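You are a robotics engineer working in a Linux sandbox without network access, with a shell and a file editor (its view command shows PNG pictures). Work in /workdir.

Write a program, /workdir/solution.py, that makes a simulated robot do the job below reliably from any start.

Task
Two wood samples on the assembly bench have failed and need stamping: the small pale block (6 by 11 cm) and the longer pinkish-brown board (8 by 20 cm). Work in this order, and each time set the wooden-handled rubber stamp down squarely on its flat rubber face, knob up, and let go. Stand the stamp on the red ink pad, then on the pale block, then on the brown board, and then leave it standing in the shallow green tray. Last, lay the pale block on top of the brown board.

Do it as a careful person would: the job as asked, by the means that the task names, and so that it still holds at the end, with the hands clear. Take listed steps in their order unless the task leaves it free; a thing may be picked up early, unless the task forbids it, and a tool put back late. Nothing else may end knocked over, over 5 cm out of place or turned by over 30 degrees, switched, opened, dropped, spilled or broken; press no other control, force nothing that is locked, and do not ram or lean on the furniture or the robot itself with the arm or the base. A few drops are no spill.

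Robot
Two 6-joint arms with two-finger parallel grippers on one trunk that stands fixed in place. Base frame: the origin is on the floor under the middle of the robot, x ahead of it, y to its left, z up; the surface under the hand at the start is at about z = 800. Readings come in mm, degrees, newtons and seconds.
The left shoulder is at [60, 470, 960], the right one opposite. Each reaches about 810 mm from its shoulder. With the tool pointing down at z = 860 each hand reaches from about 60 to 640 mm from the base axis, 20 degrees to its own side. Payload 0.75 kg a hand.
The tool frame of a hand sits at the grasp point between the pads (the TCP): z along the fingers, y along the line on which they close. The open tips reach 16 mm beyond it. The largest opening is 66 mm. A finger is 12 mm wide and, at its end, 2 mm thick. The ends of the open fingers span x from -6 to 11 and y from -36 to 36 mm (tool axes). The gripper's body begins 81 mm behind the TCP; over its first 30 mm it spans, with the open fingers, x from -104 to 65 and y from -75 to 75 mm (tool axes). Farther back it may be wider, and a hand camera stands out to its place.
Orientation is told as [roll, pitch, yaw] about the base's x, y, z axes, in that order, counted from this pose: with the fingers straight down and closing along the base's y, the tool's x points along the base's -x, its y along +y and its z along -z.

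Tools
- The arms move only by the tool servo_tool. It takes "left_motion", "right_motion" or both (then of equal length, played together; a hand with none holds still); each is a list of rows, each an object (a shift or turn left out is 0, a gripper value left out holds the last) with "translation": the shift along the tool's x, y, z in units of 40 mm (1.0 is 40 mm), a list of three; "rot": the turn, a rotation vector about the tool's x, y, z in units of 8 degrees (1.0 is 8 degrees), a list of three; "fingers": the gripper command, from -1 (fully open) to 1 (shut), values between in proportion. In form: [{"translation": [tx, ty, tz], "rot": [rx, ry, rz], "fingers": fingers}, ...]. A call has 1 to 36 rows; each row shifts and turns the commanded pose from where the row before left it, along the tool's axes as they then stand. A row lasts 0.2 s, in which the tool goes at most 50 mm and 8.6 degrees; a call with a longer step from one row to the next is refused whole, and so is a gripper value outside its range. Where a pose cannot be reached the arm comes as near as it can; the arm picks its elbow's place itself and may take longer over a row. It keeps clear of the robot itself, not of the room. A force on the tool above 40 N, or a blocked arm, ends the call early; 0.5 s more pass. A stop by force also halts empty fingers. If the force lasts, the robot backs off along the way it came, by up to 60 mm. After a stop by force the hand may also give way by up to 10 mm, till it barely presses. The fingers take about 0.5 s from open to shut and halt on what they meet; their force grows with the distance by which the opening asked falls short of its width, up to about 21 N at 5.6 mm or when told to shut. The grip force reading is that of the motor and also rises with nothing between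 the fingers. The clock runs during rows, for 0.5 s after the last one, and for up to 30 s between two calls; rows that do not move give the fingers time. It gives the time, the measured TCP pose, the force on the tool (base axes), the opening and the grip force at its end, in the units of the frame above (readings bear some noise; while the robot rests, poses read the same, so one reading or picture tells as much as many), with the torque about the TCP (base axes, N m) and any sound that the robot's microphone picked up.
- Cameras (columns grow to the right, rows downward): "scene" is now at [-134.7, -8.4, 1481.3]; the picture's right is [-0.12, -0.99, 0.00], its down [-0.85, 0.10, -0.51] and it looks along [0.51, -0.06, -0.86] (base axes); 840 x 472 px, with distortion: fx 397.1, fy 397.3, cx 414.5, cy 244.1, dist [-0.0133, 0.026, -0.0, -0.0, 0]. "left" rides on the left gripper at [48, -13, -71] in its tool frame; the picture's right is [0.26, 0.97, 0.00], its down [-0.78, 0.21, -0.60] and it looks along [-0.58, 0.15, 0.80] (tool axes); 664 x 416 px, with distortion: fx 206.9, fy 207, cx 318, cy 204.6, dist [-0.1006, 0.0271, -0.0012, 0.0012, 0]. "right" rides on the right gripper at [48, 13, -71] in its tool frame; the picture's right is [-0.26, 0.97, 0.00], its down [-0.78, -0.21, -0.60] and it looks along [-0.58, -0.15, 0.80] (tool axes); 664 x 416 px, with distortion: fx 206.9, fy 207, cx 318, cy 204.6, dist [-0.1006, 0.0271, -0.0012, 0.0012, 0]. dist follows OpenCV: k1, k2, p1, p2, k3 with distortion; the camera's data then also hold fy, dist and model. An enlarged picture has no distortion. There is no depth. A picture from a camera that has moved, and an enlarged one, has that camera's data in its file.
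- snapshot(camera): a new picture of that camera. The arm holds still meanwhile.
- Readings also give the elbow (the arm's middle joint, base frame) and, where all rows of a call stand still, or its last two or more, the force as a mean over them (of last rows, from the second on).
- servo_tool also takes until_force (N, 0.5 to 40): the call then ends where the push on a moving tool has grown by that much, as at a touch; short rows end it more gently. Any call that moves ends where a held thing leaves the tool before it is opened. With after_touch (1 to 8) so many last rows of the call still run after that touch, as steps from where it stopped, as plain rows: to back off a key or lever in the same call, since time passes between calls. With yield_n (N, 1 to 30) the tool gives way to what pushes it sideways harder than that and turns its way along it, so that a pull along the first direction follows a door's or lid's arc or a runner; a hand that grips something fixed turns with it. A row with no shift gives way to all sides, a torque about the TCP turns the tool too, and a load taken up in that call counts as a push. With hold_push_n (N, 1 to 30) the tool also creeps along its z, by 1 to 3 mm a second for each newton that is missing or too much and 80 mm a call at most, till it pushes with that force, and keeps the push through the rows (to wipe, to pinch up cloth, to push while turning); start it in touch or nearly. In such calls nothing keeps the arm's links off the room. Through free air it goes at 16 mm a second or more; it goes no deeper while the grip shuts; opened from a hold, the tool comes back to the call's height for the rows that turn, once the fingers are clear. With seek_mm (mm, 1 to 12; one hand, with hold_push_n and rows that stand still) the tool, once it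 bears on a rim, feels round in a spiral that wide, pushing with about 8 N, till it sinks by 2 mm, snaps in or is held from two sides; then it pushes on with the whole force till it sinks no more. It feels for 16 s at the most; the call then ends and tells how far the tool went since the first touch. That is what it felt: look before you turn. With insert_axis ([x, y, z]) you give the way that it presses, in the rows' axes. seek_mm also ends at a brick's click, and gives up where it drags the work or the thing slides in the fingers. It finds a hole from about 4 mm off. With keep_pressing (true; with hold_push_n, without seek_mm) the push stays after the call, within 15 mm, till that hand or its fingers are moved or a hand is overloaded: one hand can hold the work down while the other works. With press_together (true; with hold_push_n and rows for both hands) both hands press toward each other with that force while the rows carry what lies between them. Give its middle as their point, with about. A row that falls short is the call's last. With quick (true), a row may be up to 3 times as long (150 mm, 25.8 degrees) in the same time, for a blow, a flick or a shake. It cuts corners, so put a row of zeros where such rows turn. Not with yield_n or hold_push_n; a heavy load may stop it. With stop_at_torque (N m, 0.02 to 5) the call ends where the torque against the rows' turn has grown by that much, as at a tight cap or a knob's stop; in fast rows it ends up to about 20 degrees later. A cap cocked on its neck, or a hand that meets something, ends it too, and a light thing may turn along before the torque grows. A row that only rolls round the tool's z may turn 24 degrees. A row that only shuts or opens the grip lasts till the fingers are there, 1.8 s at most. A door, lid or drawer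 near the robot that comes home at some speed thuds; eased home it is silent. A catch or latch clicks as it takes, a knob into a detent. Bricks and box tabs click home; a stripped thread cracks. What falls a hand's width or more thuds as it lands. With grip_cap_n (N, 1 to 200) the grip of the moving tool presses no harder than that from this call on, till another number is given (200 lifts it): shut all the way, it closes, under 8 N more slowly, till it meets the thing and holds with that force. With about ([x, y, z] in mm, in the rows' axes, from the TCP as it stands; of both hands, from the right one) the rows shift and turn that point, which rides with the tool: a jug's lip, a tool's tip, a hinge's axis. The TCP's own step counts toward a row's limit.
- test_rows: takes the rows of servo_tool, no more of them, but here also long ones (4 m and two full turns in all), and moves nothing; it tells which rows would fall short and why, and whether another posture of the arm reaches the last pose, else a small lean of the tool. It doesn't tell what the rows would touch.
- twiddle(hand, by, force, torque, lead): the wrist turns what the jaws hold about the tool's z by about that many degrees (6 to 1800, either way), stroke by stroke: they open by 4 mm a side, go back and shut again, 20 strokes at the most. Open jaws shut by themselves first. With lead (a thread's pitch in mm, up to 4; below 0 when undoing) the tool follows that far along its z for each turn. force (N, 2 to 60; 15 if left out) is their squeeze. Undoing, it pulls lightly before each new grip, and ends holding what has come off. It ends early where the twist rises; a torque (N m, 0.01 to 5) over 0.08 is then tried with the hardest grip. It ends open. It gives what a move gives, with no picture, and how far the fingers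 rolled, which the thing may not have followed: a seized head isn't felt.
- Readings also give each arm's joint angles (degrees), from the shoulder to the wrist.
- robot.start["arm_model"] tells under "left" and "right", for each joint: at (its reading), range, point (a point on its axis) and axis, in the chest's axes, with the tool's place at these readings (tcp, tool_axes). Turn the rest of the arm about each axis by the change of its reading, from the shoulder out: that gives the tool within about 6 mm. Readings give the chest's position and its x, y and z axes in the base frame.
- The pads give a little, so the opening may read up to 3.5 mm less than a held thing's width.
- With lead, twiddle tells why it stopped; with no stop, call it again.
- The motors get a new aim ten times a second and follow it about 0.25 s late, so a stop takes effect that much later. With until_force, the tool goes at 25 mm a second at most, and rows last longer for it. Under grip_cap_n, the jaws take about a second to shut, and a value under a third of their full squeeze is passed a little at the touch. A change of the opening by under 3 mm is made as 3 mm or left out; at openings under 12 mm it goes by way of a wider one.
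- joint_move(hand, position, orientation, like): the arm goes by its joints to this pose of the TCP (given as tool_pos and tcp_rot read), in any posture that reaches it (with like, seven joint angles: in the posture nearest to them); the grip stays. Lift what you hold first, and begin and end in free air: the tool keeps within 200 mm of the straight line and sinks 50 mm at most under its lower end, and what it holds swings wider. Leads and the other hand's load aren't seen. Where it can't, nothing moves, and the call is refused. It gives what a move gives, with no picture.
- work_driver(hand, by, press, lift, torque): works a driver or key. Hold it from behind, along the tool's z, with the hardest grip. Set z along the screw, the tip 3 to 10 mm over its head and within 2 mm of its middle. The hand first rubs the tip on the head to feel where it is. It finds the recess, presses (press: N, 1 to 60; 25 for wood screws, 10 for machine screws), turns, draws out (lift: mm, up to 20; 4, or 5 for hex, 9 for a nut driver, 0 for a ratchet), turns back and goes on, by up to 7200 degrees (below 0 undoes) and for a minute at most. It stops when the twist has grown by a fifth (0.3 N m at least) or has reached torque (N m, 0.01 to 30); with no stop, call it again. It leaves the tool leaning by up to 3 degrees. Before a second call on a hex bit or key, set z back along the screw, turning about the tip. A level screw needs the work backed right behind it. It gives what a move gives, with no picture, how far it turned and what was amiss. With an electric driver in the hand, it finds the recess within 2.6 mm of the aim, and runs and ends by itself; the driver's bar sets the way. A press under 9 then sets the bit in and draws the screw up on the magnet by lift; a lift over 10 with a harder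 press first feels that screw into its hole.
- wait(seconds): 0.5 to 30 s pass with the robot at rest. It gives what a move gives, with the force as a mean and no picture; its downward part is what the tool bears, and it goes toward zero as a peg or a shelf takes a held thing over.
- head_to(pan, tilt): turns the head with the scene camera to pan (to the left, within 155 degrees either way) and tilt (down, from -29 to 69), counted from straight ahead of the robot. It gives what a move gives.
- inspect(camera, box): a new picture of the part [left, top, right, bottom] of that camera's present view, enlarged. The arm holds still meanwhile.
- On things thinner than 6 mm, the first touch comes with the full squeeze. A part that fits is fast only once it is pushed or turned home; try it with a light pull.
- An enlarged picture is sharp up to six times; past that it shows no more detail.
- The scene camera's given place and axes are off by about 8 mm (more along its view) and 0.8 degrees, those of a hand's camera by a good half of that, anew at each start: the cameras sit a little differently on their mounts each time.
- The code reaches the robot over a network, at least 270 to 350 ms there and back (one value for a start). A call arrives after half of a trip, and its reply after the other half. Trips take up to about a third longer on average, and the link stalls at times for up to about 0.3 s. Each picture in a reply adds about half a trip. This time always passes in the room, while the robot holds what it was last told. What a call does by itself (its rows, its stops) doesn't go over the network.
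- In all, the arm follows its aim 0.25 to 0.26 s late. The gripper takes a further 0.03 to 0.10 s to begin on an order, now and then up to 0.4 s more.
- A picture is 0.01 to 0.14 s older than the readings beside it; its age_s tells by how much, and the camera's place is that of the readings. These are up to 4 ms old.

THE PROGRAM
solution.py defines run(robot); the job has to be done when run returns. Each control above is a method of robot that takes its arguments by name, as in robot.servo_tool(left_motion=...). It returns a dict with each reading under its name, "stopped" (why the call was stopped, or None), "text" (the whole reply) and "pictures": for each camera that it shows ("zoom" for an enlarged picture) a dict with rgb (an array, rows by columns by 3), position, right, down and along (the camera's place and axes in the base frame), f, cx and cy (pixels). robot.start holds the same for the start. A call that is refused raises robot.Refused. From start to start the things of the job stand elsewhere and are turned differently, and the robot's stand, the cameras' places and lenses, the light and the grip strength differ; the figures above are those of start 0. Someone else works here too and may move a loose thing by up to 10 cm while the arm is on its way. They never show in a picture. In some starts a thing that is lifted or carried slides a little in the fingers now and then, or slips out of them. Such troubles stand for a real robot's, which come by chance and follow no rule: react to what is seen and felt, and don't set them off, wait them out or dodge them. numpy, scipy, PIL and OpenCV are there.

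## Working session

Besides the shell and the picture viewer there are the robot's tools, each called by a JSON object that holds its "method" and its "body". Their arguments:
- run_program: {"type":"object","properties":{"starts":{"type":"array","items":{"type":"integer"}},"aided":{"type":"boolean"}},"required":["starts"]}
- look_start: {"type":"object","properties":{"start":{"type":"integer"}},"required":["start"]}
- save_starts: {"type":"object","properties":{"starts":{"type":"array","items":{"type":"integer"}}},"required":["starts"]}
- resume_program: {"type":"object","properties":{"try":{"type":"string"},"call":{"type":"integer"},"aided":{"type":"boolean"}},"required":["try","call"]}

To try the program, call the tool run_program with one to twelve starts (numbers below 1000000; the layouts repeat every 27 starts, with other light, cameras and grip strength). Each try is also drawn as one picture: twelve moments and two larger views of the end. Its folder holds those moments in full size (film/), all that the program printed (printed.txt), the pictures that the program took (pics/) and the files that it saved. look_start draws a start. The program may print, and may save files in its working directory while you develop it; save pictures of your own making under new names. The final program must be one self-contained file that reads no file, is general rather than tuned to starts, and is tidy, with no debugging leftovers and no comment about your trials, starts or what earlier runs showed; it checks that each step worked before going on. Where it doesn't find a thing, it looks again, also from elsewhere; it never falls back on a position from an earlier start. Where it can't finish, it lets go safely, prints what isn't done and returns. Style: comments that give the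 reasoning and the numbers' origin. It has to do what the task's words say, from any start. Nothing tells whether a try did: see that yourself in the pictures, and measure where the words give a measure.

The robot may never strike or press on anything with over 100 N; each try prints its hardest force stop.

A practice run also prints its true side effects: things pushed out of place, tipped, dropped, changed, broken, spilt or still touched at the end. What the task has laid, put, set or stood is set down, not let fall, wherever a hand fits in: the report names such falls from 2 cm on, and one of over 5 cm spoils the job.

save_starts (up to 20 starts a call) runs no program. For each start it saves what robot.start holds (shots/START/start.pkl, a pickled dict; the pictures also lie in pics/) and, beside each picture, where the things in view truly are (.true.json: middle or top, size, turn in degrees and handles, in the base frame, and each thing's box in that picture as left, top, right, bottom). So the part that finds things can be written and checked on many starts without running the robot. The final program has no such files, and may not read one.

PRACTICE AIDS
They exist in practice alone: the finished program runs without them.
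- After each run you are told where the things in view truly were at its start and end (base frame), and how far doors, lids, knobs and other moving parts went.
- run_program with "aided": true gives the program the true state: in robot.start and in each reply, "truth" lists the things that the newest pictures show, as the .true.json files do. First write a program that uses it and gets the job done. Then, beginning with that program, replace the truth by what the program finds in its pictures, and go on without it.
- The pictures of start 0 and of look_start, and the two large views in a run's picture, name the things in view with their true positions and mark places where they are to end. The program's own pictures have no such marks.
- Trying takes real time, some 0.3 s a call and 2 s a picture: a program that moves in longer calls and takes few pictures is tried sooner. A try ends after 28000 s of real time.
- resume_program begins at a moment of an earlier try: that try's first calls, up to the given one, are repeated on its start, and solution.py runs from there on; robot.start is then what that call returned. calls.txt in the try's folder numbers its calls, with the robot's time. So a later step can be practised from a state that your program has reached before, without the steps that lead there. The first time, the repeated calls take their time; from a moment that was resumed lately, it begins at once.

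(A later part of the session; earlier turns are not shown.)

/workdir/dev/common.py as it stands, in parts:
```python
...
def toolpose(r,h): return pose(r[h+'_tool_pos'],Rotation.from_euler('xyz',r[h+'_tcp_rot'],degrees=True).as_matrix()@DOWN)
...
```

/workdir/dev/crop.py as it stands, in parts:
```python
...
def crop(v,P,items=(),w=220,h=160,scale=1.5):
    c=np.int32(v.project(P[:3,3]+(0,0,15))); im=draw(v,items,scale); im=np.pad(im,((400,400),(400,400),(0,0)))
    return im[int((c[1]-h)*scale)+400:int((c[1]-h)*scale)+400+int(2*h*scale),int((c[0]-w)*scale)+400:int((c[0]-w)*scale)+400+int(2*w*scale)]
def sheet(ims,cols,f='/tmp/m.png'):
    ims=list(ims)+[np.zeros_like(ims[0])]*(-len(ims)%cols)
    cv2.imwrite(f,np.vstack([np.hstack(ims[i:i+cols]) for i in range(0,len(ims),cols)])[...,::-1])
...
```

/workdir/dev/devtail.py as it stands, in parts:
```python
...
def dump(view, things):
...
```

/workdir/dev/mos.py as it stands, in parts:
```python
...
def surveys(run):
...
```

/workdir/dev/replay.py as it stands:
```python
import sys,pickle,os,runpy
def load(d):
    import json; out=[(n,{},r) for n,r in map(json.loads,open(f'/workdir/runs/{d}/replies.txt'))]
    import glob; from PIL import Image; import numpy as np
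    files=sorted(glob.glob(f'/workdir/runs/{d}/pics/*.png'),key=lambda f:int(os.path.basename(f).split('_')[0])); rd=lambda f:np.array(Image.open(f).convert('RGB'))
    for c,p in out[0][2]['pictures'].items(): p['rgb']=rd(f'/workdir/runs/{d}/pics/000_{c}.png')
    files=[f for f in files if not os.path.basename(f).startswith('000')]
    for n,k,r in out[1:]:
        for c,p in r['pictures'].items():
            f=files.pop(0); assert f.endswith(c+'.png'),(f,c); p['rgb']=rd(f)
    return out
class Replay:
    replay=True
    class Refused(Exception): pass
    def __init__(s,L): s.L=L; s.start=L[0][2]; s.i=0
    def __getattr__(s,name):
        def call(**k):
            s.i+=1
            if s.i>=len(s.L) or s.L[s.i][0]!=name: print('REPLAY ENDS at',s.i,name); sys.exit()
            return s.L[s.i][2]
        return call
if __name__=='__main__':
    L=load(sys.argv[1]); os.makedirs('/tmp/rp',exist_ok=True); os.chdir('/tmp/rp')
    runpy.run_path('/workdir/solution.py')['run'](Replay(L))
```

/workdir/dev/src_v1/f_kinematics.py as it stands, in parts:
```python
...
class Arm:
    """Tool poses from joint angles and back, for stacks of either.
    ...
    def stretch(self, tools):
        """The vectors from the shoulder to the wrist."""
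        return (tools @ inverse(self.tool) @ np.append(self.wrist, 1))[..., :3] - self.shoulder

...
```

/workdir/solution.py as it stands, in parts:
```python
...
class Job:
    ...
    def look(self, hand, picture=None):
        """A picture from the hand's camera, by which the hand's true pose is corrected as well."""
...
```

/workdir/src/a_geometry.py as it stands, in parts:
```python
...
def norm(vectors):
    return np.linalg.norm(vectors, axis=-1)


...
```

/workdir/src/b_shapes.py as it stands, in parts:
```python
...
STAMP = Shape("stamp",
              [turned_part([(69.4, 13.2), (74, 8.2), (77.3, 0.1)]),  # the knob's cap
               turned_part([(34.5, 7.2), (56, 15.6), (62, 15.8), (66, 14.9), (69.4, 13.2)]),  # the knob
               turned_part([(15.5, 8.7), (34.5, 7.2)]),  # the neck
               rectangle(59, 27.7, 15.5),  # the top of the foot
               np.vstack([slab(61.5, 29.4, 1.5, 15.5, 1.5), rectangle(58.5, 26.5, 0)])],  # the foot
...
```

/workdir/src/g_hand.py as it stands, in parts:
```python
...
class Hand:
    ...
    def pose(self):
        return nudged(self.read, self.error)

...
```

{"method": "run_program", "body": {"starts": [108,109,110,111]}}

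```text
start 108: the program ran to its end; ended at 81 s after 37 calls; force stops 7, the hardest at 40 N; side effects: qc stamp tipped; qc stamp is still touched; qc stamp doesn't lie flat; picture: runs/013_start108/film.png
truly, at the start (base frame, mm): rubber stamp middle [442.0, -92.0, 839.0], turned 95.0 degrees; ink pad top [581.0, -81.0, 814.0], turned 2.0 degrees; ash test piece middle [333.0, 106.0, 809.0], turned -125.0 degrees; walnut sample board middle [293.0, -185.0, 815.0], turned -90.0 degrees; kit tray top [494.0, -225.0, 804.0], turned 91.0 degrees; kit tray middle [494.0, -225.0, 815.0], turned 91.0 degrees; ink pad middle [580.0, -45.0, 808.0], turned 2.0 degrees; stool leg middle [500.0, -470.0, 814.0], turned -90.0 degrees; stool leg middle [550.0, -470.0, 814.0], turned -90.0 degrees; palm sander run button middle [738.0, 90.0, 900.0], slid to -0.0 (shut 0.0, open 5.0); moisture meter power button middle [570.0, 348.0, 836.0], slid to -0.0 (shut 0.0, open 5.0); stool leg middle [600.0, -470.0, 814.0], turned -90.0 degrees; moisture meter middle [570.0, 370.0, 814.0], turned 0.0 degrees; sander battery middle [780.0, 90.0, 934.0], turned -90.0 degrees
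truly, at the end (base frame, mm): rubber stamp middle [431.0, -95.0, 847.0], turned 95.0 degrees; ink pad top [581.0, -81.0, 814.0], turned 2.0 degrees; ash test piece middle [333.0, 106.0, 809.0], turned -125.0 degrees; walnut sample board middle [293.0, -185.0, 815.0], turned -90.0 degrees; kit tray top [494.0, -225.0, 804.0], turned 91.0 degrees; ink pad middle [580.0, -45.0, 808.0], turned 2.0 degrees; kit tray middle [494.0, -225.0, 815.0], turned 91.0 degrees; abrasives drawer middle [390.0, 95.0, 668.0], slid to 0.0 (shut 0.0, open 312.0); palm sander run button middle [738.0, 90.0, 900.0], slid to -0.0 (shut 0.0, open 5.0); palm sander pad middle [780.0, 90.0, 806.0], turned to 0.0 degrees (shut 0.0, open 360.0); sander battery middle [780.0, 90.0, 934.0], turned -90.0 degrees; stool leg middle [500.0, -470.0, 814.0], turned -90.0 degrees; upturned stool seat middle [820.0, -190.0, 828.0], turned -90.0 degrees; palm sander middle [807.0, 90.0, 863.0], turned -90.0 degrees; carpenter pencil middle [475.0, 577.0, 803.0], turned -92.0 degrees; stool leg middle [550.0, -470.0, 814.0], turned -90.0 degrees
truly, parts that move: palm sander run button slides from 0 (shut) to 5 (open) mm: -0 at the start, -0 to -0 on the way, -0 at the end; moisture meter power button slides from 0 (shut) to 5 (open) mm: -0 at the start, -0 to -0 on the way, -0 at the end; clamps drawer slides from 0 (shut) to 312 (open) mm: 0 at the start, 0 to 0 on the way, 0 at the end; abrasives drawer slides from 0 (shut) to 312 (open) mm: 0 at the start, 0 to 0 on the way, 0 at the end; palm sander pad turns from 0 (shut) to 360 (open) degrees: 0 at the start, 0 to 0 on the way, 0 at the end
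stamp to ink pad: the right arm stopped: stopped in row 9 (right hand): the force on the tool passed its limit at 40 N (the readings are from after the stop); the commanded pose is now the measured one
stamp to ink pad: the right arm stopped: stopped in row 5 (right hand): the force on the tool passed its limit at 40 N (the readings are from after the stop); the commanded pose is now the measured one
stamp to ink pad: the right arm stopped: stopped in row 4 (right hand): the force on the tool passed its limit at 40 N (the readings are from after the stop); the commanded pose is now the measured one
stamp to ink pad: the right arm stopped: stopped in row 3 (right hand): the force on the tool passed its limit at 40 N (the readings are from after the stop); the commanded pose is now the measured one
stamp to ink pad: the right arm stopped: stopped in row 3 (right hand): the force on the tool passed its limit at 40 N (the readings are from after the stop); the commanded pose is now the measured one
stamp to ink pad: the right arm stopped: stopped in row 2 (right hand): the force on the tool passed its limit at 40 N (the readings are from after the stop); the commanded pose is now the measured one
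Not done: stamp on ink pad
Not done: stamp on pale block
Not done: stamp on brown board
Not done: stamp on green tray
Not done: pale block on brown board

start 109: the program ran to its end; ended at 415 s after 272 calls; force stops 0; side effects: none; picture: runs/013_start109/film.png
truly, at the start (base frame, mm): rubber stamp middle [461.0, 138.0, 839.0], turned -173.0 degrees; ink pad top [636.0, 219.0, 814.0], turned -155.0 degrees; ash test piece middle [495.0, 259.0, 809.0], turned 110.0 degrees; walnut sample board middle [400.0, 47.0, 815.0], turned 0.0 degrees; kit tray top [430.0, -106.0, 804.0], turned -146.0 degrees; kit tray middle [430.0, -106.0, 815.0], turned -146.0 degrees; abrasives drawer middle [440.0, 95.0, 668.0], slid to 0.0 (shut 0.0, open 312.0)
truly, at the end (base frame, mm): rubber stamp middle [435.0, -105.0, 843.0], turned 34.0 degrees; ink pad top [636.0, 219.0, 814.0], turned -155.0 degrees; ash test piece middle [400.0, 46.0, 839.0], turned 0.0 degrees; walnut sample board middle [400.0, 47.0, 815.0], turned 0.0 degrees; kit tray top [430.0, -106.0, 804.0], turned -146.0 degrees; stool leg middle [550.0, -470.0, 814.0], turned -90.0 degrees; carpenter pencil middle [525.0, 577.0, 803.0], turned -92.0 degrees
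truly, parts that move: abrasives drawer slides from 0 (shut) to 312 (open) mm: 0 at the start, 0 to 0 on the way, 0 at the end; palm sander run button slides from 0 (shut) to 5 (open) mm: -0 at the start, -0 to -0 on the way, -0 at the end; cordless driver trigger slides from 0 (shut) to 5 (open) mm: -0 at the start, -0 to -0 on the way, -0 at the end; palm sander pad turns from 0 (shut) to 360 (open) degrees: 0 at the start, 0 to 0 on the way, 0 at the end; moisture meter power button slides from 0 (shut) to 5 (open) mm: -0 at the start, -0 to -0 on the way, -0 at the end; bits drawer slides from 0 (shut) to 312 (open) mm: 0 at the start, 0 to 0 on the way, 0 at the end; cordless driver direction slider slides from 0 (shut) to 12 (open) mm: -0 at the start, -0 to -0 on the way, -0 at the end; clamps drawer slides from 0 (shut) to 312 (open) mm: 0 at the start, 0 to 0 on the way, 0 at the end
stamp to ink pad: the stamp isn't in the fingers
pale block to brown board: the pale block isn't where it was
pale block to brown board: the left arm stopped: stopped in row 5 (left hand): the held thing left the tool; the commanded pose is now the measured one

start 110: the program ran to its end; ended at 100 s after 62 calls; force stops 0; side effects: qc stamp tipped; picture: runs/013_start110/film.png
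truly, at the start (base frame, mm): rubber stamp middle [481.0, 106.0, 839.0], turned -149.0 degrees; ink pad top [534.0, -22.0, 814.0], turned -86.0 degrees; ash test piece middle [293.0, 123.0, 809.0], turned 121.0 degrees; walnut sample board middle [372.0, -38.0, 815.0], turned -151.0 degrees; kit tray top [373.0, -198.0, 804.0], turned 177.0 degrees; kit tray middle [373.0, -198.0, 815.0], turned 177.0 degrees; ink pad middle [570.0, -20.0, 808.0], turned -86.0 degrees; carpenter pencil middle [475.0, 677.0, 803.0], turned -92.0 degrees; stool leg middle [500.0, -370.0, 814.0], turned -90.0 degrees; stool leg middle [550.0, -370.0, 814.0], turned -90.0 degrees; bits drawer middle [390.0, 725.0, 668.0], slid to 0.0 (shut 0.0, open 312.0); stool leg middle [600.0, -370.0, 814.0], turned -90.0 degrees; moisture meter power button middle [570.0, 470.0, 836.0], slid to -0.0 (shut 0.0, open 5.0); moisture meter middle [570.0, 492.0, 814.0], turned 0.0 degrees; beech dowel middle [670.0, 710.0, 805.0], turned -80.0 degrees
truly, at the end (base frame, mm): rubber stamp middle [461.0, 97.0, 816.0], turned -156.0 degrees; ink pad top [534.0, -22.0, 814.0], turned -86.0 degrees; ash test piece middle [293.0, 123.0, 809.0], turned 121.0 degrees; walnut sample board middle [372.0, -38.0, 815.0], turned -151.0 degrees; kit tray top [373.0, -198.0, 804.0], turned 177.0 degrees; stool leg middle [500.0, -370.0, 814.0], turned -90.0 degrees; kit tray middle [373.0, -198.0, 815.0], turned 177.0 degrees; carpenter pencil middle [475.0, 677.0, 803.0], turned -92.0 degrees; moisture meter power button middle [570.0, 470.0, 836.0], slid to -0.0 (shut 0.0, open 5.0); stool leg middle [550.0, -370.0, 814.0], turned -90.0 degrees; moisture meter middle [570.0, 492.0, 814.0], turned 0.0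 degrees
truly, parts that move: bits drawer slides from 0 (shut) to 312 (open) mm: 0 at the start, 0 to 0 on the way, 0 at the end; moisture meter power button slides from 0 (shut) to 5 (open) mm: -0 at the start, -0 to -0 on the way, -0 at the end; abrasives drawer slides from 0 (shut) to 312 (open) mm: 0 at the start, 0 to 0 on the way, 0 at the end; palm sander run button slides from 0 (shut) to 5 (open) mm: -0 at the start, -0 to -0 on the way, -0 at the end; palm sander pad turns from 0 (shut) to 360 (open) degrees: 0 at the start, 0 to 0 on the way, 0 at the end; cordless driver trigger slides from 0 (shut) to 5 (open) mm: -0 at the start, -0 to -0 on the way, -0 at the end; cordless driver direction slider slides from 0 (shut) to 12 (open) mm: -0 at the start, -0 to -0 on the way, -0 at the end
stamp to ink pad: the stamp isn't in the fingers
stamp to ink pad: no hand can bring the stamp to the ink pad
stamp to ink pad: no hand can bring the stamp to the ink pad
stamp to ink pad: no hand can bring the stamp to the ink pad
stamp to ink pad: no hand can bring the stamp to the ink pad
stamp to ink pad: no hand can bring the stamp to the ink pad
Not done: stamp on ink pad
Not done: stamp on pale block
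Not done: stamp on brown board
Not done: stamp on green tray
Not done: pale block on brown board

start 111: the program ran to its end; ended at 201 s after 128 calls; force stops 5, the hardest at 40 N; side effects: qc stamp tipped; rubber stamp was let fall 3 cm into its place; picture: runs/013_start111/film.png
truly, at the start (base frame, mm): rubber stamp middle [425.0, 178.0, 839.0], turned -166.0 degrees; ink pad top [654.0, 200.0, 814.0], turned 83.0 degrees; ash test piece middle [284.0, 222.0, 809.0], turned 80.0 degrees; walnut sample board middle [379.0, 47.0, 815.0], turned -177.0 degrees; kit tray top [499.0, -126.0, 804.0], turned -7.0 degrees; kit tray middle [499.0, -126.0, 815.0], turned -7.0 degrees; carpenter pencil middle [475.0, 527.0, 803.0], turned -92.0 degrees; moisture meter power button middle [570.0, 621.0, 836.0], slid to -0.0 (shut 0.0, open 5.0); ink pad middle [618.0, 205.0, 808.0], turned 83.0 degrees; moisture meter middle [570.0, 643.0, 814.0], turned 0.0 degrees; beech dowel middle [670.0, 560.0, 805.0], turned -80.0 degrees; palm sander run button middle [738.0, 40.0, 900.0], slid to -0.0 (shut 0.0, open 5.0); thickness gauge lifting lever middle [805.0, 500.0, 1017.0], turned to -0.0 degrees (shut 0.0, open 35.0); bits drawer middle [390.0, 575.0, 668.0], slid to 0.0 (shut 0.0, open 312.0); cordless driver trigger middle [797.0, 210.0, 948.0], slid to -0.0 (shut 0.0, open 5.0); thickness gauge power button middle [777.0, 580.0, 955.0], slid to -0.0 (shut 0.0, open 5.0)
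truly, at the end (base frame, mm): rubber stamp middle [423.0, 193.0, 816.0], turned -175.0 degrees; ink pad top [654.0, 200.0, 814.0], turned 83.0 degrees; ash test piece middle [284.0, 222.0, 809.0], turned 80.0 degrees; walnut sample board middle [379.0, 47.0, 815.0], turned -177.0 degrees; kit tray top [499.0, -126.0, 804.0], turned -7.0 degrees; carpenter pencil middle [475.0, 527.0, 803.0], turned -92.0 degrees; stool leg middle [500.0, -520.0, 814.0], turned -90.0 degrees; stool leg middle [550.0, -520.0, 814.0], turned -90.0 degrees; clamps drawer middle [390.0, -485.0, 668.0], slid to 0.0 (shut 0.0, open 312.0)
truly, parts that move: moisture meter power button slides from 0 (shut) to 5 (open) mm: -0 at the start, -0 to -0 on the way, -0 at the end; palm sander run button slides from 0 (shut) to 5 (open) mm: -0 at the start, -0 to -0 on the way, -0 at the end; thickness gauge lifting lever turns from 0 (shut) to 35 (open) degrees: -0 at the start, -0 to -0 on the way, -0 at the end; bits drawer slides from 0 (shut) to 312 (open) mm: 0 at the start, 0 to 0 on the way, 0 at the end; cordless driver trigger slides from 0 (shut) to 5 (open) mm: -0 at the start, -0 to -0 on the way, -0 at the end; thickness gauge power button slides from 0 (shut) to 5 (open) mm: -0 at the start, -0 to -0 on the way, -0 at the end; clamps drawer slides from 0 (shut) to 312 (open) mm: 0 at the start, 0 to 0 on the way, 0 at the end; abrasives drawer slides from 0 (shut) to 312 (open) mm: 0 at the start, 0 to 0 on the way, 0 at the end
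stamp to ink pad: the stamp isn't in the fingers
stamp to ink pad: the left arm stopped: stopped in row 1 (left hand): the force on the tool passed its limit at 40 N (the readings are from after the stop); the commanded pose is now the measured one
stamp to ink pad: the left arm stopped: stopped in row 1 (left hand): the force on the tool passed its limit at 40 N (the readings are from after the stop); the commanded pose is now the measured one
stamp to ink pad: the left arm stopped: stopped in row 1 (left hand): the force on the tool passed its limit at 40 N (the readings are from after the stop); the commanded pose is now the measured one
stamp to ink pad: the left arm stopped: stopped in row 1 (left hand): the force on the tool passed its limit at 40 N (the readings are from after the stop); the commanded pose is now the measured one
stamp to ink pad: the left arm stopped: stopped in row 1 (left hand): the force on the tool passed its limit at 40 N (the readings are from after the stop); the commanded pose is now the measured one
Not done: stamp on ink pad
Not done: stamp on pale block
Not done: stamp on brown board
Not done: stamp on green tray
Not done: pale block on brown board
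```

```bash
cd /workdir; awk '/grasp miss/{f=1} f' runs/013_start108/log.txt | cut -c1-200 | head -50; echo; for s in 109 110 111; do echo == $s; awk '/HOOK topple/{f=1} f' runs/013_start$s/log.txt | grep -vE '^ +(move|lower|look|dump)|^survey (pale|brown|ink|green)' | cut -c1-150 | head -24; done
```

```text
  grasp miss [ 2.9  1.7 -2.6]
   move right 1 miss [ 1.1  0.1  2.3  0.1 -0.3  0.2] head [-1.  -1.   1.   0.3 -1.   1. ] sag [-0.1 -1.   0.1  0.2 -0.   0. ]
   move right 1 miss [-1.   1.  -1.1  0.  -0.  -0. ] head [-1.  -1.  -1.  -1.   0.6 -1. ] sag [ 0.1 -1.   0.3  0.3 -0.3 -0. ]
  look right True error [ -5.7 -23.4  -5.2  -1.8   1.1   1.5] q [ 33.1  37.3  78.4  40.2  59.8 -95.7]
  sight stamp [-0.  -0.1 -0.1  0.   0.  -0.2] 0.89 1.00
  dump 5
  grasp miss [0.8 1.6 0.7]
   move right 1 miss [ 0.1  1.4  0.5 -0.1 -0.1  0.2] head [-1. -1.  1.  1. -1. -1.] sag [ 0.2 -0.9 -0.2 -0.  -0.1  0.2]
  look right True error [ -5.8 -23.4  -5.2  -1.8   1.2   1.5] q [ 33.1  37.1  79.2  40.9  59.2 -95.9]
  sight stamp [ 0.  -0.2 -0.1 -0.1  0.   0.1] 0.87 1.00
  dump 6
  grasp miss [ 0.5 -0.  -0.6]
  width 27.7
   move right 5 miss [ 0.7  0.7  1.6  0.1 -0.1 -0.1] head [-1. -1. -1. -1.  1.  1.] sag [ 0.2 -0.9 -0.4  0.  -0.1  0.3]
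  look right True error [ -5.3 -23.9  -5.7  -2.1   1.1   1.3] q [ 33.1  33.3  76.6  38.5  64.4 -91.1]
  held stamp [-0.4  0.2  0.2 -0.1  0.4  0.4] 0.84 0.85 27.7
   FORCE [-24.7, -13.0, -0.3]
   move right 12 miss [ 0.4 -3.2 -4.   0.   0.6 -0.1] head [-1.  1. -1.  1.  1.  1.] sag [-0.2 -0.6  0.1  0.3  0.  -0.1]
TROUBLE the right arm stopped: stopped in row 9 (right hand): the force on the tool passed its limit at 40 N (the readings are from after the stop); the commanded pose is now the measured one
TROUBLE the right arm stopped: stopped in row 5 (right hand): the force on the tool passed its limit at 40 N (the readings are from after the stop); the commanded pose is now the measured one
TROUBLE the right arm stopped: stopped in row 4 (right hand): the force on the tool passed its limit at 40 N (the readings are from after the stop); the commanded pose is now the measured one
TROUBLE the right arm stopped: stopped in row 3 (right hand): the force on the tool passed its limit at 40 N (the readings are from after the stop); the commanded pose is now the measured one
TROUBLE the right arm stopped: stopped in row 3 (right hand): the force on the tool passed its limit at 40 N (the readings are from after the stop); the commanded pose is now the measured one
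   move right 3 miss [ 0.7  0.4 -1.2 -0.1  0.1 -0. ] head [-0.  1.  1. -1. -1. -1.] sag [ 0.   0.6 -1.   0.1  0.2  0.5]
   lower 9.2 behind 1.2
TROUBLE the right arm stopped: stopped in row 2 (right hand): the force on the tool passed its limit at 40 N (the readings are from after the stop); the commanded pose is now the measured one
undone [('stamp', 'ink pad'), ('stamp', 'pale block'), ('stamp', 'brown board'), ('stamp', 'green tray'), ('pale block', 'brown board')]

== 109
HOOK topple
TROUBLE the stamp isn't in the fingers
survey stamp (447.8 116.9 820.0 yaw -178.2 tilt 91.0) 0.92 1.00
room None -inf
plan stamp ink pad left 5.5 (445.8 180.5 821.0 yaw -88.3 tilt 151.0) (628.0 233.6 877.5 yaw 115.1 tilt 118.0)
  sight stamp [ 3.4  0.2 -8.8 -1.   0.3  0.8] 0.81 1.00
   FORCE [-13.1, 13.5, 16.9]
  sight stamp [ 0.1  0.7  3.9  4.1  0.5 -0.1] 0.89 1.00
  grasp miss [ 2.1  3.4 -3. ]
  sight stamp [ 0.1  0.1 -0.2  0.1  0.1  0.2] 0.89 0.98
  grasp miss [ 2.7 -1.2 -2.2]
  width 28.8
  held stamp [ 0.6  0.1  0.4 -2.9 -0.6  2.1] 0.89 0.87 28.8
  check ink pad [ 0.2  0.1 -0.   0.   0.  -0.1] 0.98 0.82
  held stamp [ 0.7 -0.5  0.  -0.6 -1.   2.5] 0.85 0.89 28.8
  held stamp [-0.1 -0.5  0.1 -0.1  0.8  0.6] 0.84 0.89 28.8
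  place miss [  0.4   0.3 -10.5   0.2  -0.9  -0.5]
  gap 1.6589124778922724 [-0.8  0.3 -1.7  0.2  0.5  0.1]
  check ink pad [ 0.1 -0.1 -0.   0.   0.  -0.1] 0.98 0.71
survey stamp (629.5 234.0 814.0 yaw 22.9 tilt 0.0) 0.92 1.00
room ink pad 10.900477209761345
room None -120.98418785422763
HOOK moved pale block
plan stamp pale block left 1.3 (629.6 233.9 878.0 yaw 157.9 tilt 145.0) (443.4 330.2 882.0 yaw -100.4 tilt 145.0)
== 110
HOOK topple
TROUBLE the stamp isn't in the fingers
survey stamp (468.6 57.9 833.7 yaw -88.1 tilt 107.7) 0.80 1.00
room None -inf
TROUBLE no hand can bring the stamp to the ink pad
survey stamp (465.6 57.6 836.9 yaw -87.7 tilt 107.7) 0.81 1.00
room None -inf
TROUBLE no hand can bring the stamp to the ink pad
survey stamp (466.4 57.6 835.9 yaw -89.0 tilt 107.7) 0.81 1.00
room None -inf
TROUBLE no hand can bring the stamp to the ink pad
survey stamp (466.5 57.7 835.7 yaw -89.9 tilt 107.8) 0.80 1.00
room None -inf
TROUBLE no hand can bring the stamp to the ink pad
survey stamp (466.7 57.7 835.3 yaw -93.6 tilt 108.0) 0.79 1.00
room None -inf
TROUBLE no hand can bring the stamp to the ink pad
undone [('stamp', 'ink pad'), ('stamp', 'pale block'), ('stamp', 'brown board'), ('stamp', 'green tray'), ('pale block', 'brown board')]
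== 111
HOOK topple
TROUBLE the stamp isn't in the fingers
   FORCE [-20.3, 18.3, -5.0]
survey stamp (420.8 239.9 813.6 yaw 4.8 tilt 88.4) 0.83 1.00
room None -inf
plan stamp ink pad left 9.4 (426.4 176.7 817.5 yaw 96.5 tilt 153.5) (650.9 210.7 877.5 yaw -171.8 tilt 118.0)
   FORCE [-15.4, 19.4, -4.6]
  sight stamp [ -0.9   0.2   1.1   2.4 -11.9   0.4] 0.90 1.00
   FORCE [-9.3, -1.6, 23.8]
   FORCE [-15.3, 6.1, 29.6]
  sight stamp [ 0.3 -0.1  0.3  0.3 -0.4  0.1] 0.90 0.98
  grasp miss [0.2 0.7 8.4]
TROUBLE the left arm stopped: stopped in row 1 (left hand): the force on the tool passed its limit at 40 N (the readings are from after the stop); the
survey stamp (421.7 240.2 812.7 yaw 4.8 tilt 88.7) 0.83 1.00
room None -inf
plan stamp ink pad left 12.3 (427.3 177.0 816.3 yaw 96.4 tilt 153.2) (650.9 210.6 877.5 yaw -171.8 tilt 118.0)
   FORCE [-15.5, 20.2, -5.0]
   FORCE [-17.0, 19.4, 0.8]
  sight stamp [ -1.8   0.1   1.7   2.2 -12.5   0.4] 0.89 1.00
   FORCE [5.5, -16.8, 21.0]
   FORCE [7.1, -19.7, 29.1]
   FORCE [-3.4, -8.8, 33.9]
  sight stamp [ 0.2 -0.3  0.4  0.3 -0.4  0. ] 0.91 0.97
  grasp miss [0.7 0.  8.5]
```

View /workdir/runs/013_start108/film.png

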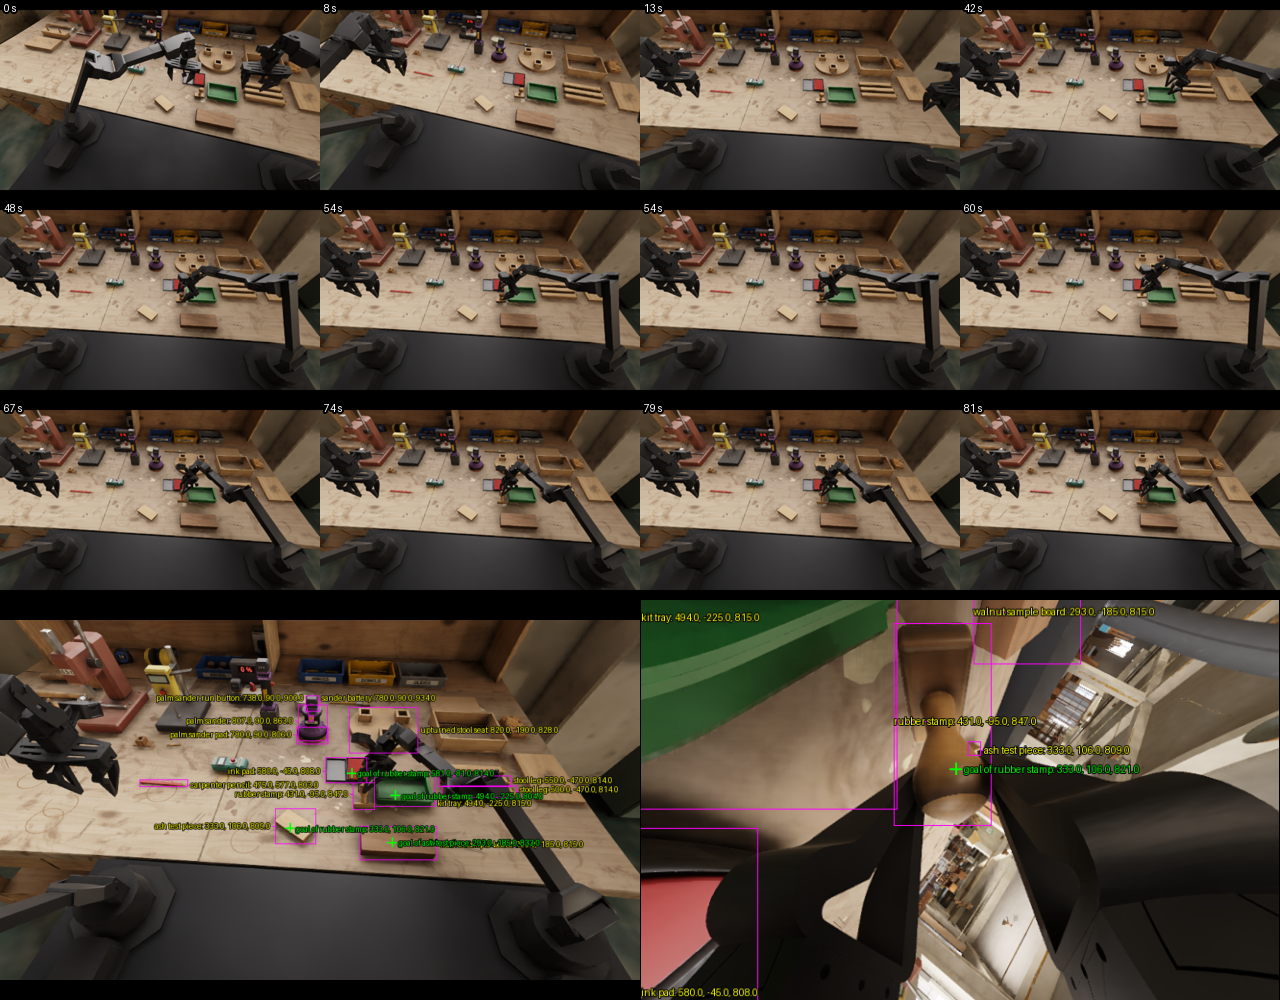

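```bash
cd /workdir && ls runs/013_start108 && cat > /tmp/t.py <<'EOF'
exec(open('/workdir/dev/mos.py').read())
R=[json.loads(l) for l in open('/workdir/runs/013_start108/replies.txt')]
arm=Arm(R[0][1],'right')
for i,(n,r) in enumerate(R):
    if n=='servo_tool' and i>20:
        P=toolpose(r,'right'); print(i,P[:3,3],round(norm(arm.stretch(P))),np.array(r['right_joint angles']),r['right_ft_force'],(r['stopped'] or '')[:18])
ims=[]
for s in (109,110,111):
    S=surveys(f'013_start{s}'); v,T=S[1]
    pickle.dump((dict(rgb=v.rgb,position=v.eye,right=v.pose[:3,0],down=v.pose[:3,1],along=v.pose[:3,2],f=v.focal[0],cx=v.centre[0],cy=v.centre[1]),{s.name:P for s,P in T.items()}),open(f'/tmp/ms/{s}_f.pkl','wb'))
    ims.append(crop(v,S[0][1][STAMP],(),130,110,2.5))
sheet(ims,3)
EOF
python3 /tmp/t.py
```

```text
calls.txt
d01.jpg
d02.jpg
d03.jpg
d04.jpg
d05.jpg
d06.jpg
film
film.png
log.txt
pics
printed.txt
replies.txt
solution.py
21 [442.9 -86.4 866.4] 502 [ 33.1  37.3   0.   79.4  40.9  59.3 -96.2] [18.4, 11.8, -4.9] 
22 [445.  -87.3 869.8] 503 [ 32.9  37.1   0.   79.1  40.7  59.5 -96.2] [-2.9, -1.0, -8.7] 
24 [443.9 -87.7 868.3] 501 [ 32.9  36.9   0.   79.7  41.   59.  -96.3] [19.1, 12.0, -4.3] 
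26 [443.  -88.6 868.6] 499 [ 32.9  36.6   0.   80.1  41.   58.9 -96.3] [1.6, -0.1, -1.0] 
27 [442.3 -89.3 913.6] 508 [ 32.9  33.    0.   77.3  38.6  64.  -91.5] [-1.4, 0.2, -9.5] 
29 [442.4 -83.8 897.6] 568 [ 29.8  51.6   0.   52.   46.7  92.3 -75.3] [-24.7, -13.0, -0.3] 
30 [445.1 -87.4 891.7] 598 [ 27.7  67.7   0.   29.3  58.  109.7 -58.4] [17.8, 8.8, -1.1] stopped in row 9 (
31 [445.3 -88.  884.8] 597 [ 27.7  67.8   0.   30.1  57.3 109.  -59.6] [18.7, 9.8, -0.6] stopped in row 5 (
32 [446.5 -87.3 881.7] 597 [ 27.7  67.9   0.   30.3  56.9 108.3 -60.7] [17.1, 8.0, 0.1] stopped in row 4 (
33 [446.5 -87.5 878.2] 597 [ 27.7  67.9   0.   30.8  56.6 108.  -61.2] [17.0, 8.5, -0.7] stopped in row 3 (
34 [447.  -87.1 876.4] 597 [ 27.7  68.    0.   30.9  56.4 107.6 -61.6] [17.4, 8.7, -0.6] stopped in row 3 (
35 [446.3 -87.5 869.5] 596 [ 27.8  68.1   0.   32.   56.1 106.9 -62.7] [-21.2, -11.6, 5.9] 
36 [448.4 -86.7 874.6] 597 [ 27.7  68.    0.   30.9  56.1 107.2 -62.2] [16.2, 8.0, -0.8] stopped in row 2 (
37 [448.7 -86.7 869.8] 597 [ 27.8  68.1   0.   31.5  55.7 106.5 -63.1] [19.3, 9.1, -1.4] stopped in row 2 (
```

View /tmp/m.png

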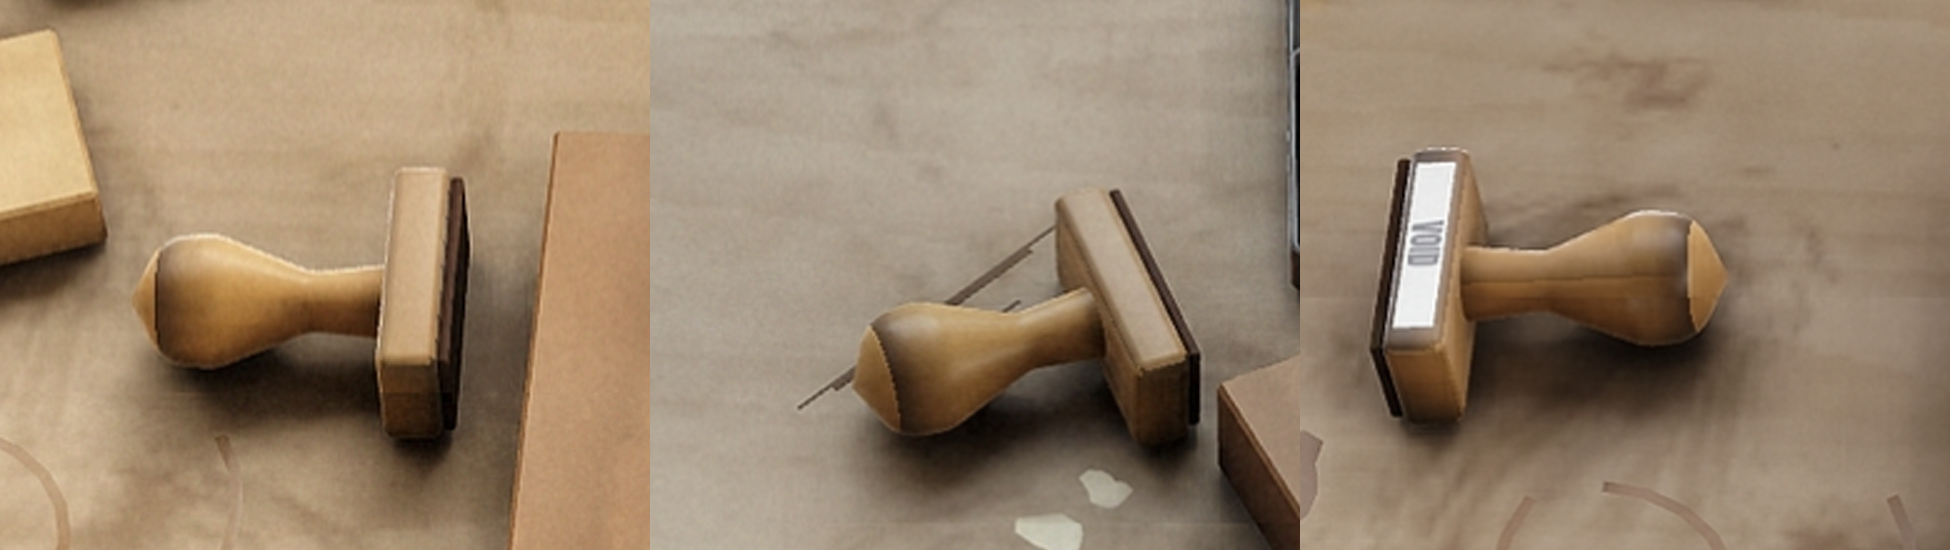

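```bash
cd /workdir && cat > dev/collect.py <<'EOF'
# replays a run with its own solution.py and saves the hand views with the fitted poses
import sys,pickle,os,importlib.util,numpy as np
spec=importlib.util.spec_from_file_location('replay','/workdir/dev/replay.py'); rp=importlib.util.module_from_spec(spec); spec.loader.exec_module(rp)
for run in sys.argv[1:]:
    L=rp.load(run); os.makedirs(f'/tmp/rp{run}',exist_ok=True); os.chdir(f'/tmp/rp{run}')
    G={}; exec(compile(open(f'/workdir/runs/{run}/solution.py').read(),'s','exec'),G); G['dump']=lambda *a:None
    Job=G['Job']; out=[]; last=[None]; look=Job.look
    def lk(self,*a): last[0]=look(self,*a); return last[0]
    def wrap(name):
        f=getattr(Job,name)
        def g(self,hand,*a):
            f(self,hand,*a); sh=a[0] if a else hand.held; v=last[0]
            out.append(dict(kind=name,shape=sh.name,rgb=v.rgb,pose=v.pose,clear=v.clear,focal=v.focal,centre=v.centre,dist=v.distortion,things={s.name:P for s,P in self.bench.things.items()}))
        setattr(Job,name,g)
    Job.look=lk; wrap('sight'); wrap('sight_held')
    try: G['run'](rp.Replay(L))
    except SystemExit: pass
    os.makedirs('/tmp/hv',exist_ok=True); pickle.dump(out,open(f'/tmp/hv/{run[-3:]}.pkl','wb')); print(run,len(out))
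EOF
(python3 dev/collect.py 013_start109 & python3 dev/collect.py 013_start110 013_start111; wait) 2>&1 | cut -c1-100 | tail -30; diff <(grep -v dump runs/013_start109/log.txt) /tmp/rp013_start109/log.txt | head -5; grep -E 'HOOK|TROUBLE|check|plan|survey (pale|green)' runs/013_start109/log.txt | cut -c1-120 | sed -n '8,60p'
```

```text
stamp to ink pad: the stamp isn't in the fingers
pale block to brown board: the pale block isn't where it was
pale block to brown board: the left arm stopped: stopped in row 5 (left hand): the held thing left t
013_start109 33
stamp to ink pad: the stamp isn't in the fingers
stamp to ink pad: no hand can bring the stamp to the ink pad
stamp to ink pad: no hand can bring the stamp to the ink pad
stamp to ink pad: no hand can bring the stamp to the ink pad
stamp to ink pad: no hand can bring the stamp to the ink pad
stamp to ink pad: no hand can bring the stamp to the ink pad
Not done: stamp on ink pad
Not done: stamp on pale block
Not done: stamp on brown board
Not done: stamp on green tray
Not done: pale block on brown board
013_start110 3
stamp to ink pad: the stamp isn't in the fingers
stamp to ink pad: the left arm stopped: stopped in row 1 (left hand): the force on the tool passed i
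stamp to ink pad: the left arm stopped: stopped in row 1 (left hand): the force on the tool passed i
stamp to ink pad: the left arm stopped: stopped in row 1 (left hand): the force on the tool passed i
stamp to ink pad: the left arm stopped: stopped in row 1 (left hand): the force on the tool passed i
stamp to ink pad: the left arm stopped: stopped in row 1 (left hand): the force on the tool passed i
Not done: stamp on ink pad
Not done: stamp on pale block
Not done: stamp on brown board
Not done: stamp on green tray
Not done: pale block on brown board
013_start111 12
11c11
< level 2 [0.  0.  0.7 0.2 0.2 0. ] [np.float64(-2.197185425100656), np.float64(0.7109038655352151)]
---
> level 2 [0.  0.  0.7 0.2 0.2 0. ] [np.float64(0.7109038655352151), np.float64(-2.197185425100656)]
survey pale block (488.3 270.0 800.0 yaw 110.6 tilt 0.0) 0.98 1.00
survey green tray (428.3 -97.6 800.0 yaw 35.3 tilt 0.0) 0.94 1.00
plan stamp ink pad left 5.5 (445.8 180.5 821.0 yaw -88.3 tilt 151.0) (628.0 233.6 877.5 yaw 115.1 tilt 118.0)
  check ink pad [ 0.2  0.1 -0.   0.   0.  -0.1] 0.98 0.82
  check ink pad [ 0.1 -0.1 -0.   0.   0.  -0.1] 0.98 0.71
survey pale block (488.3 270.0 800.0 yaw 110.6 tilt 0.0) 0.98 1.00
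survey green tray (428.3 -97.6 800.0 yaw 35.2 tilt 0.0) 0.95 1.00
HOOK moved pale block
plan stamp pale block left 1.3 (629.6 233.9 878.0 yaw 157.9 tilt 145.0) (443.4 330.2 882.0 yaw -100.4 tilt 145.0)
  check pale block [ 2.7 -2.1  0.   0.  -0.  -0.6] 0.22 0.67
survey pale block (488.4 270.0 800.0 yaw 110.6 tilt 0.0) 0.98 0.75
  check pale block [ 0.2 -0.   0.   0.  -0.   0. ] 0.98 0.73
  check pale block [ 0.3  0.1  0.   0.  -0.   0. ] 0.97 0.57
survey pale block (488.5 270.0 800.0 yaw 110.6 tilt 0.0) 0.98 0.79
survey green tray (428.3 -97.6 800.0 yaw 35.2 tilt 0.0) 0.94 1.00
plan stamp brown board left 0.5 (492.6 270.0 881.6 yaw -158.9 tilt 165.0) (396.0 54.3 893.6 yaw 90.8 tilt 165.0)
  check brown board [-0.5  0.2 -0.  -0.   0.  -0.3] 0.96 0.71
  check brown board [-0.4  0.2 -0.  -0.   0.  -0.2] 0.97 0.66
survey pale block (488.4 270.0 800.0 yaw 110.6 tilt 0.0) 0.98 1.00
survey green tray (428.3 -97.5 800.0 yaw 35.2 tilt 0.0) 0.94 1.00
HOOK moved green tray
plan stamp green tray right 1.5 (397.1 57.3 894.0 yaw -104.3 tilt 145.0) (378.2 -117.4 868.0 yaw -79.8 tilt 145.0)
  check green tray [ 3.6  1.1 -0.   0.   0.  -0.4] 0.31 0.82
survey green tray (428.1 -97.4 800.0 yaw 35.2 tilt 0.0) 0.88 0.81
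  check green tray [ 0.4 -0.4 -0.  -0.   0.  -0.1] 0.94 0.86
  check green tray [ 0.1 -0.5 -0.  -0.   0.  -0.3] 0.94 0.77
survey pale block (488.4 270.0 800.0 yaw 110.6 tilt 0.0) 0.98 1.00
survey green tray (428.2 -97.6 800.0 yaw 35.3 tilt 0.0) 0.95 1.00
plan pale block brown board left 2.2 (488.9 268.7 820.7 yaw 110.6 tilt 170.0) (397.3 56.2 850.7 yaw -179.1 tilt 170.0)
TROUBLE the pale block isn't where it was
survey pale block (505.2 356.0 800.0 yaw 112.9 tilt 0.0) 0.97 1.00
survey green tray (428.2 -97.6 800.0 yaw 35.3 tilt 0.0) 0.95 1.00
plan pale block brown board left 2.3 (505.8 354.8 820.7 yaw 112.9 tilt 170.0) (397.4 56.2 850.7 yaw -179.1 tilt 170.0)
TROUBLE the left arm stopped: stopped in row 5 (left hand): the held thing left the tool; the commanded pose is now the 
survey pale block (503.6 357.8 800.0 yaw 110.4 tilt 0.0) 0.95 1.00
survey green tray (428.2 -97.5 800.0 yaw 35.3 tilt 0.0) 0.94 1.00
plan pale block brown board left 2.9 (503.1 359.1 820.7 yaw -69.6 tilt 170.0) (397.3 56.3 850.7 yaw -179.1 tilt 170.0)
  check brown board [-0.5 -0.  -0.  -0.   0.  -0.4] 0.97 0.49
  check brown board [-0.4 -0.1 -0.  -0.   0.  -0.5] 0.93 0.45
survey pale block (396.1 55.6 830.0 yaw 0.6 tilt 0.0) 0.97 1.00
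survey green tray (428.2 -97.5 800.0 yaw 35.3 tilt 0.0) 0.95 1.00
```

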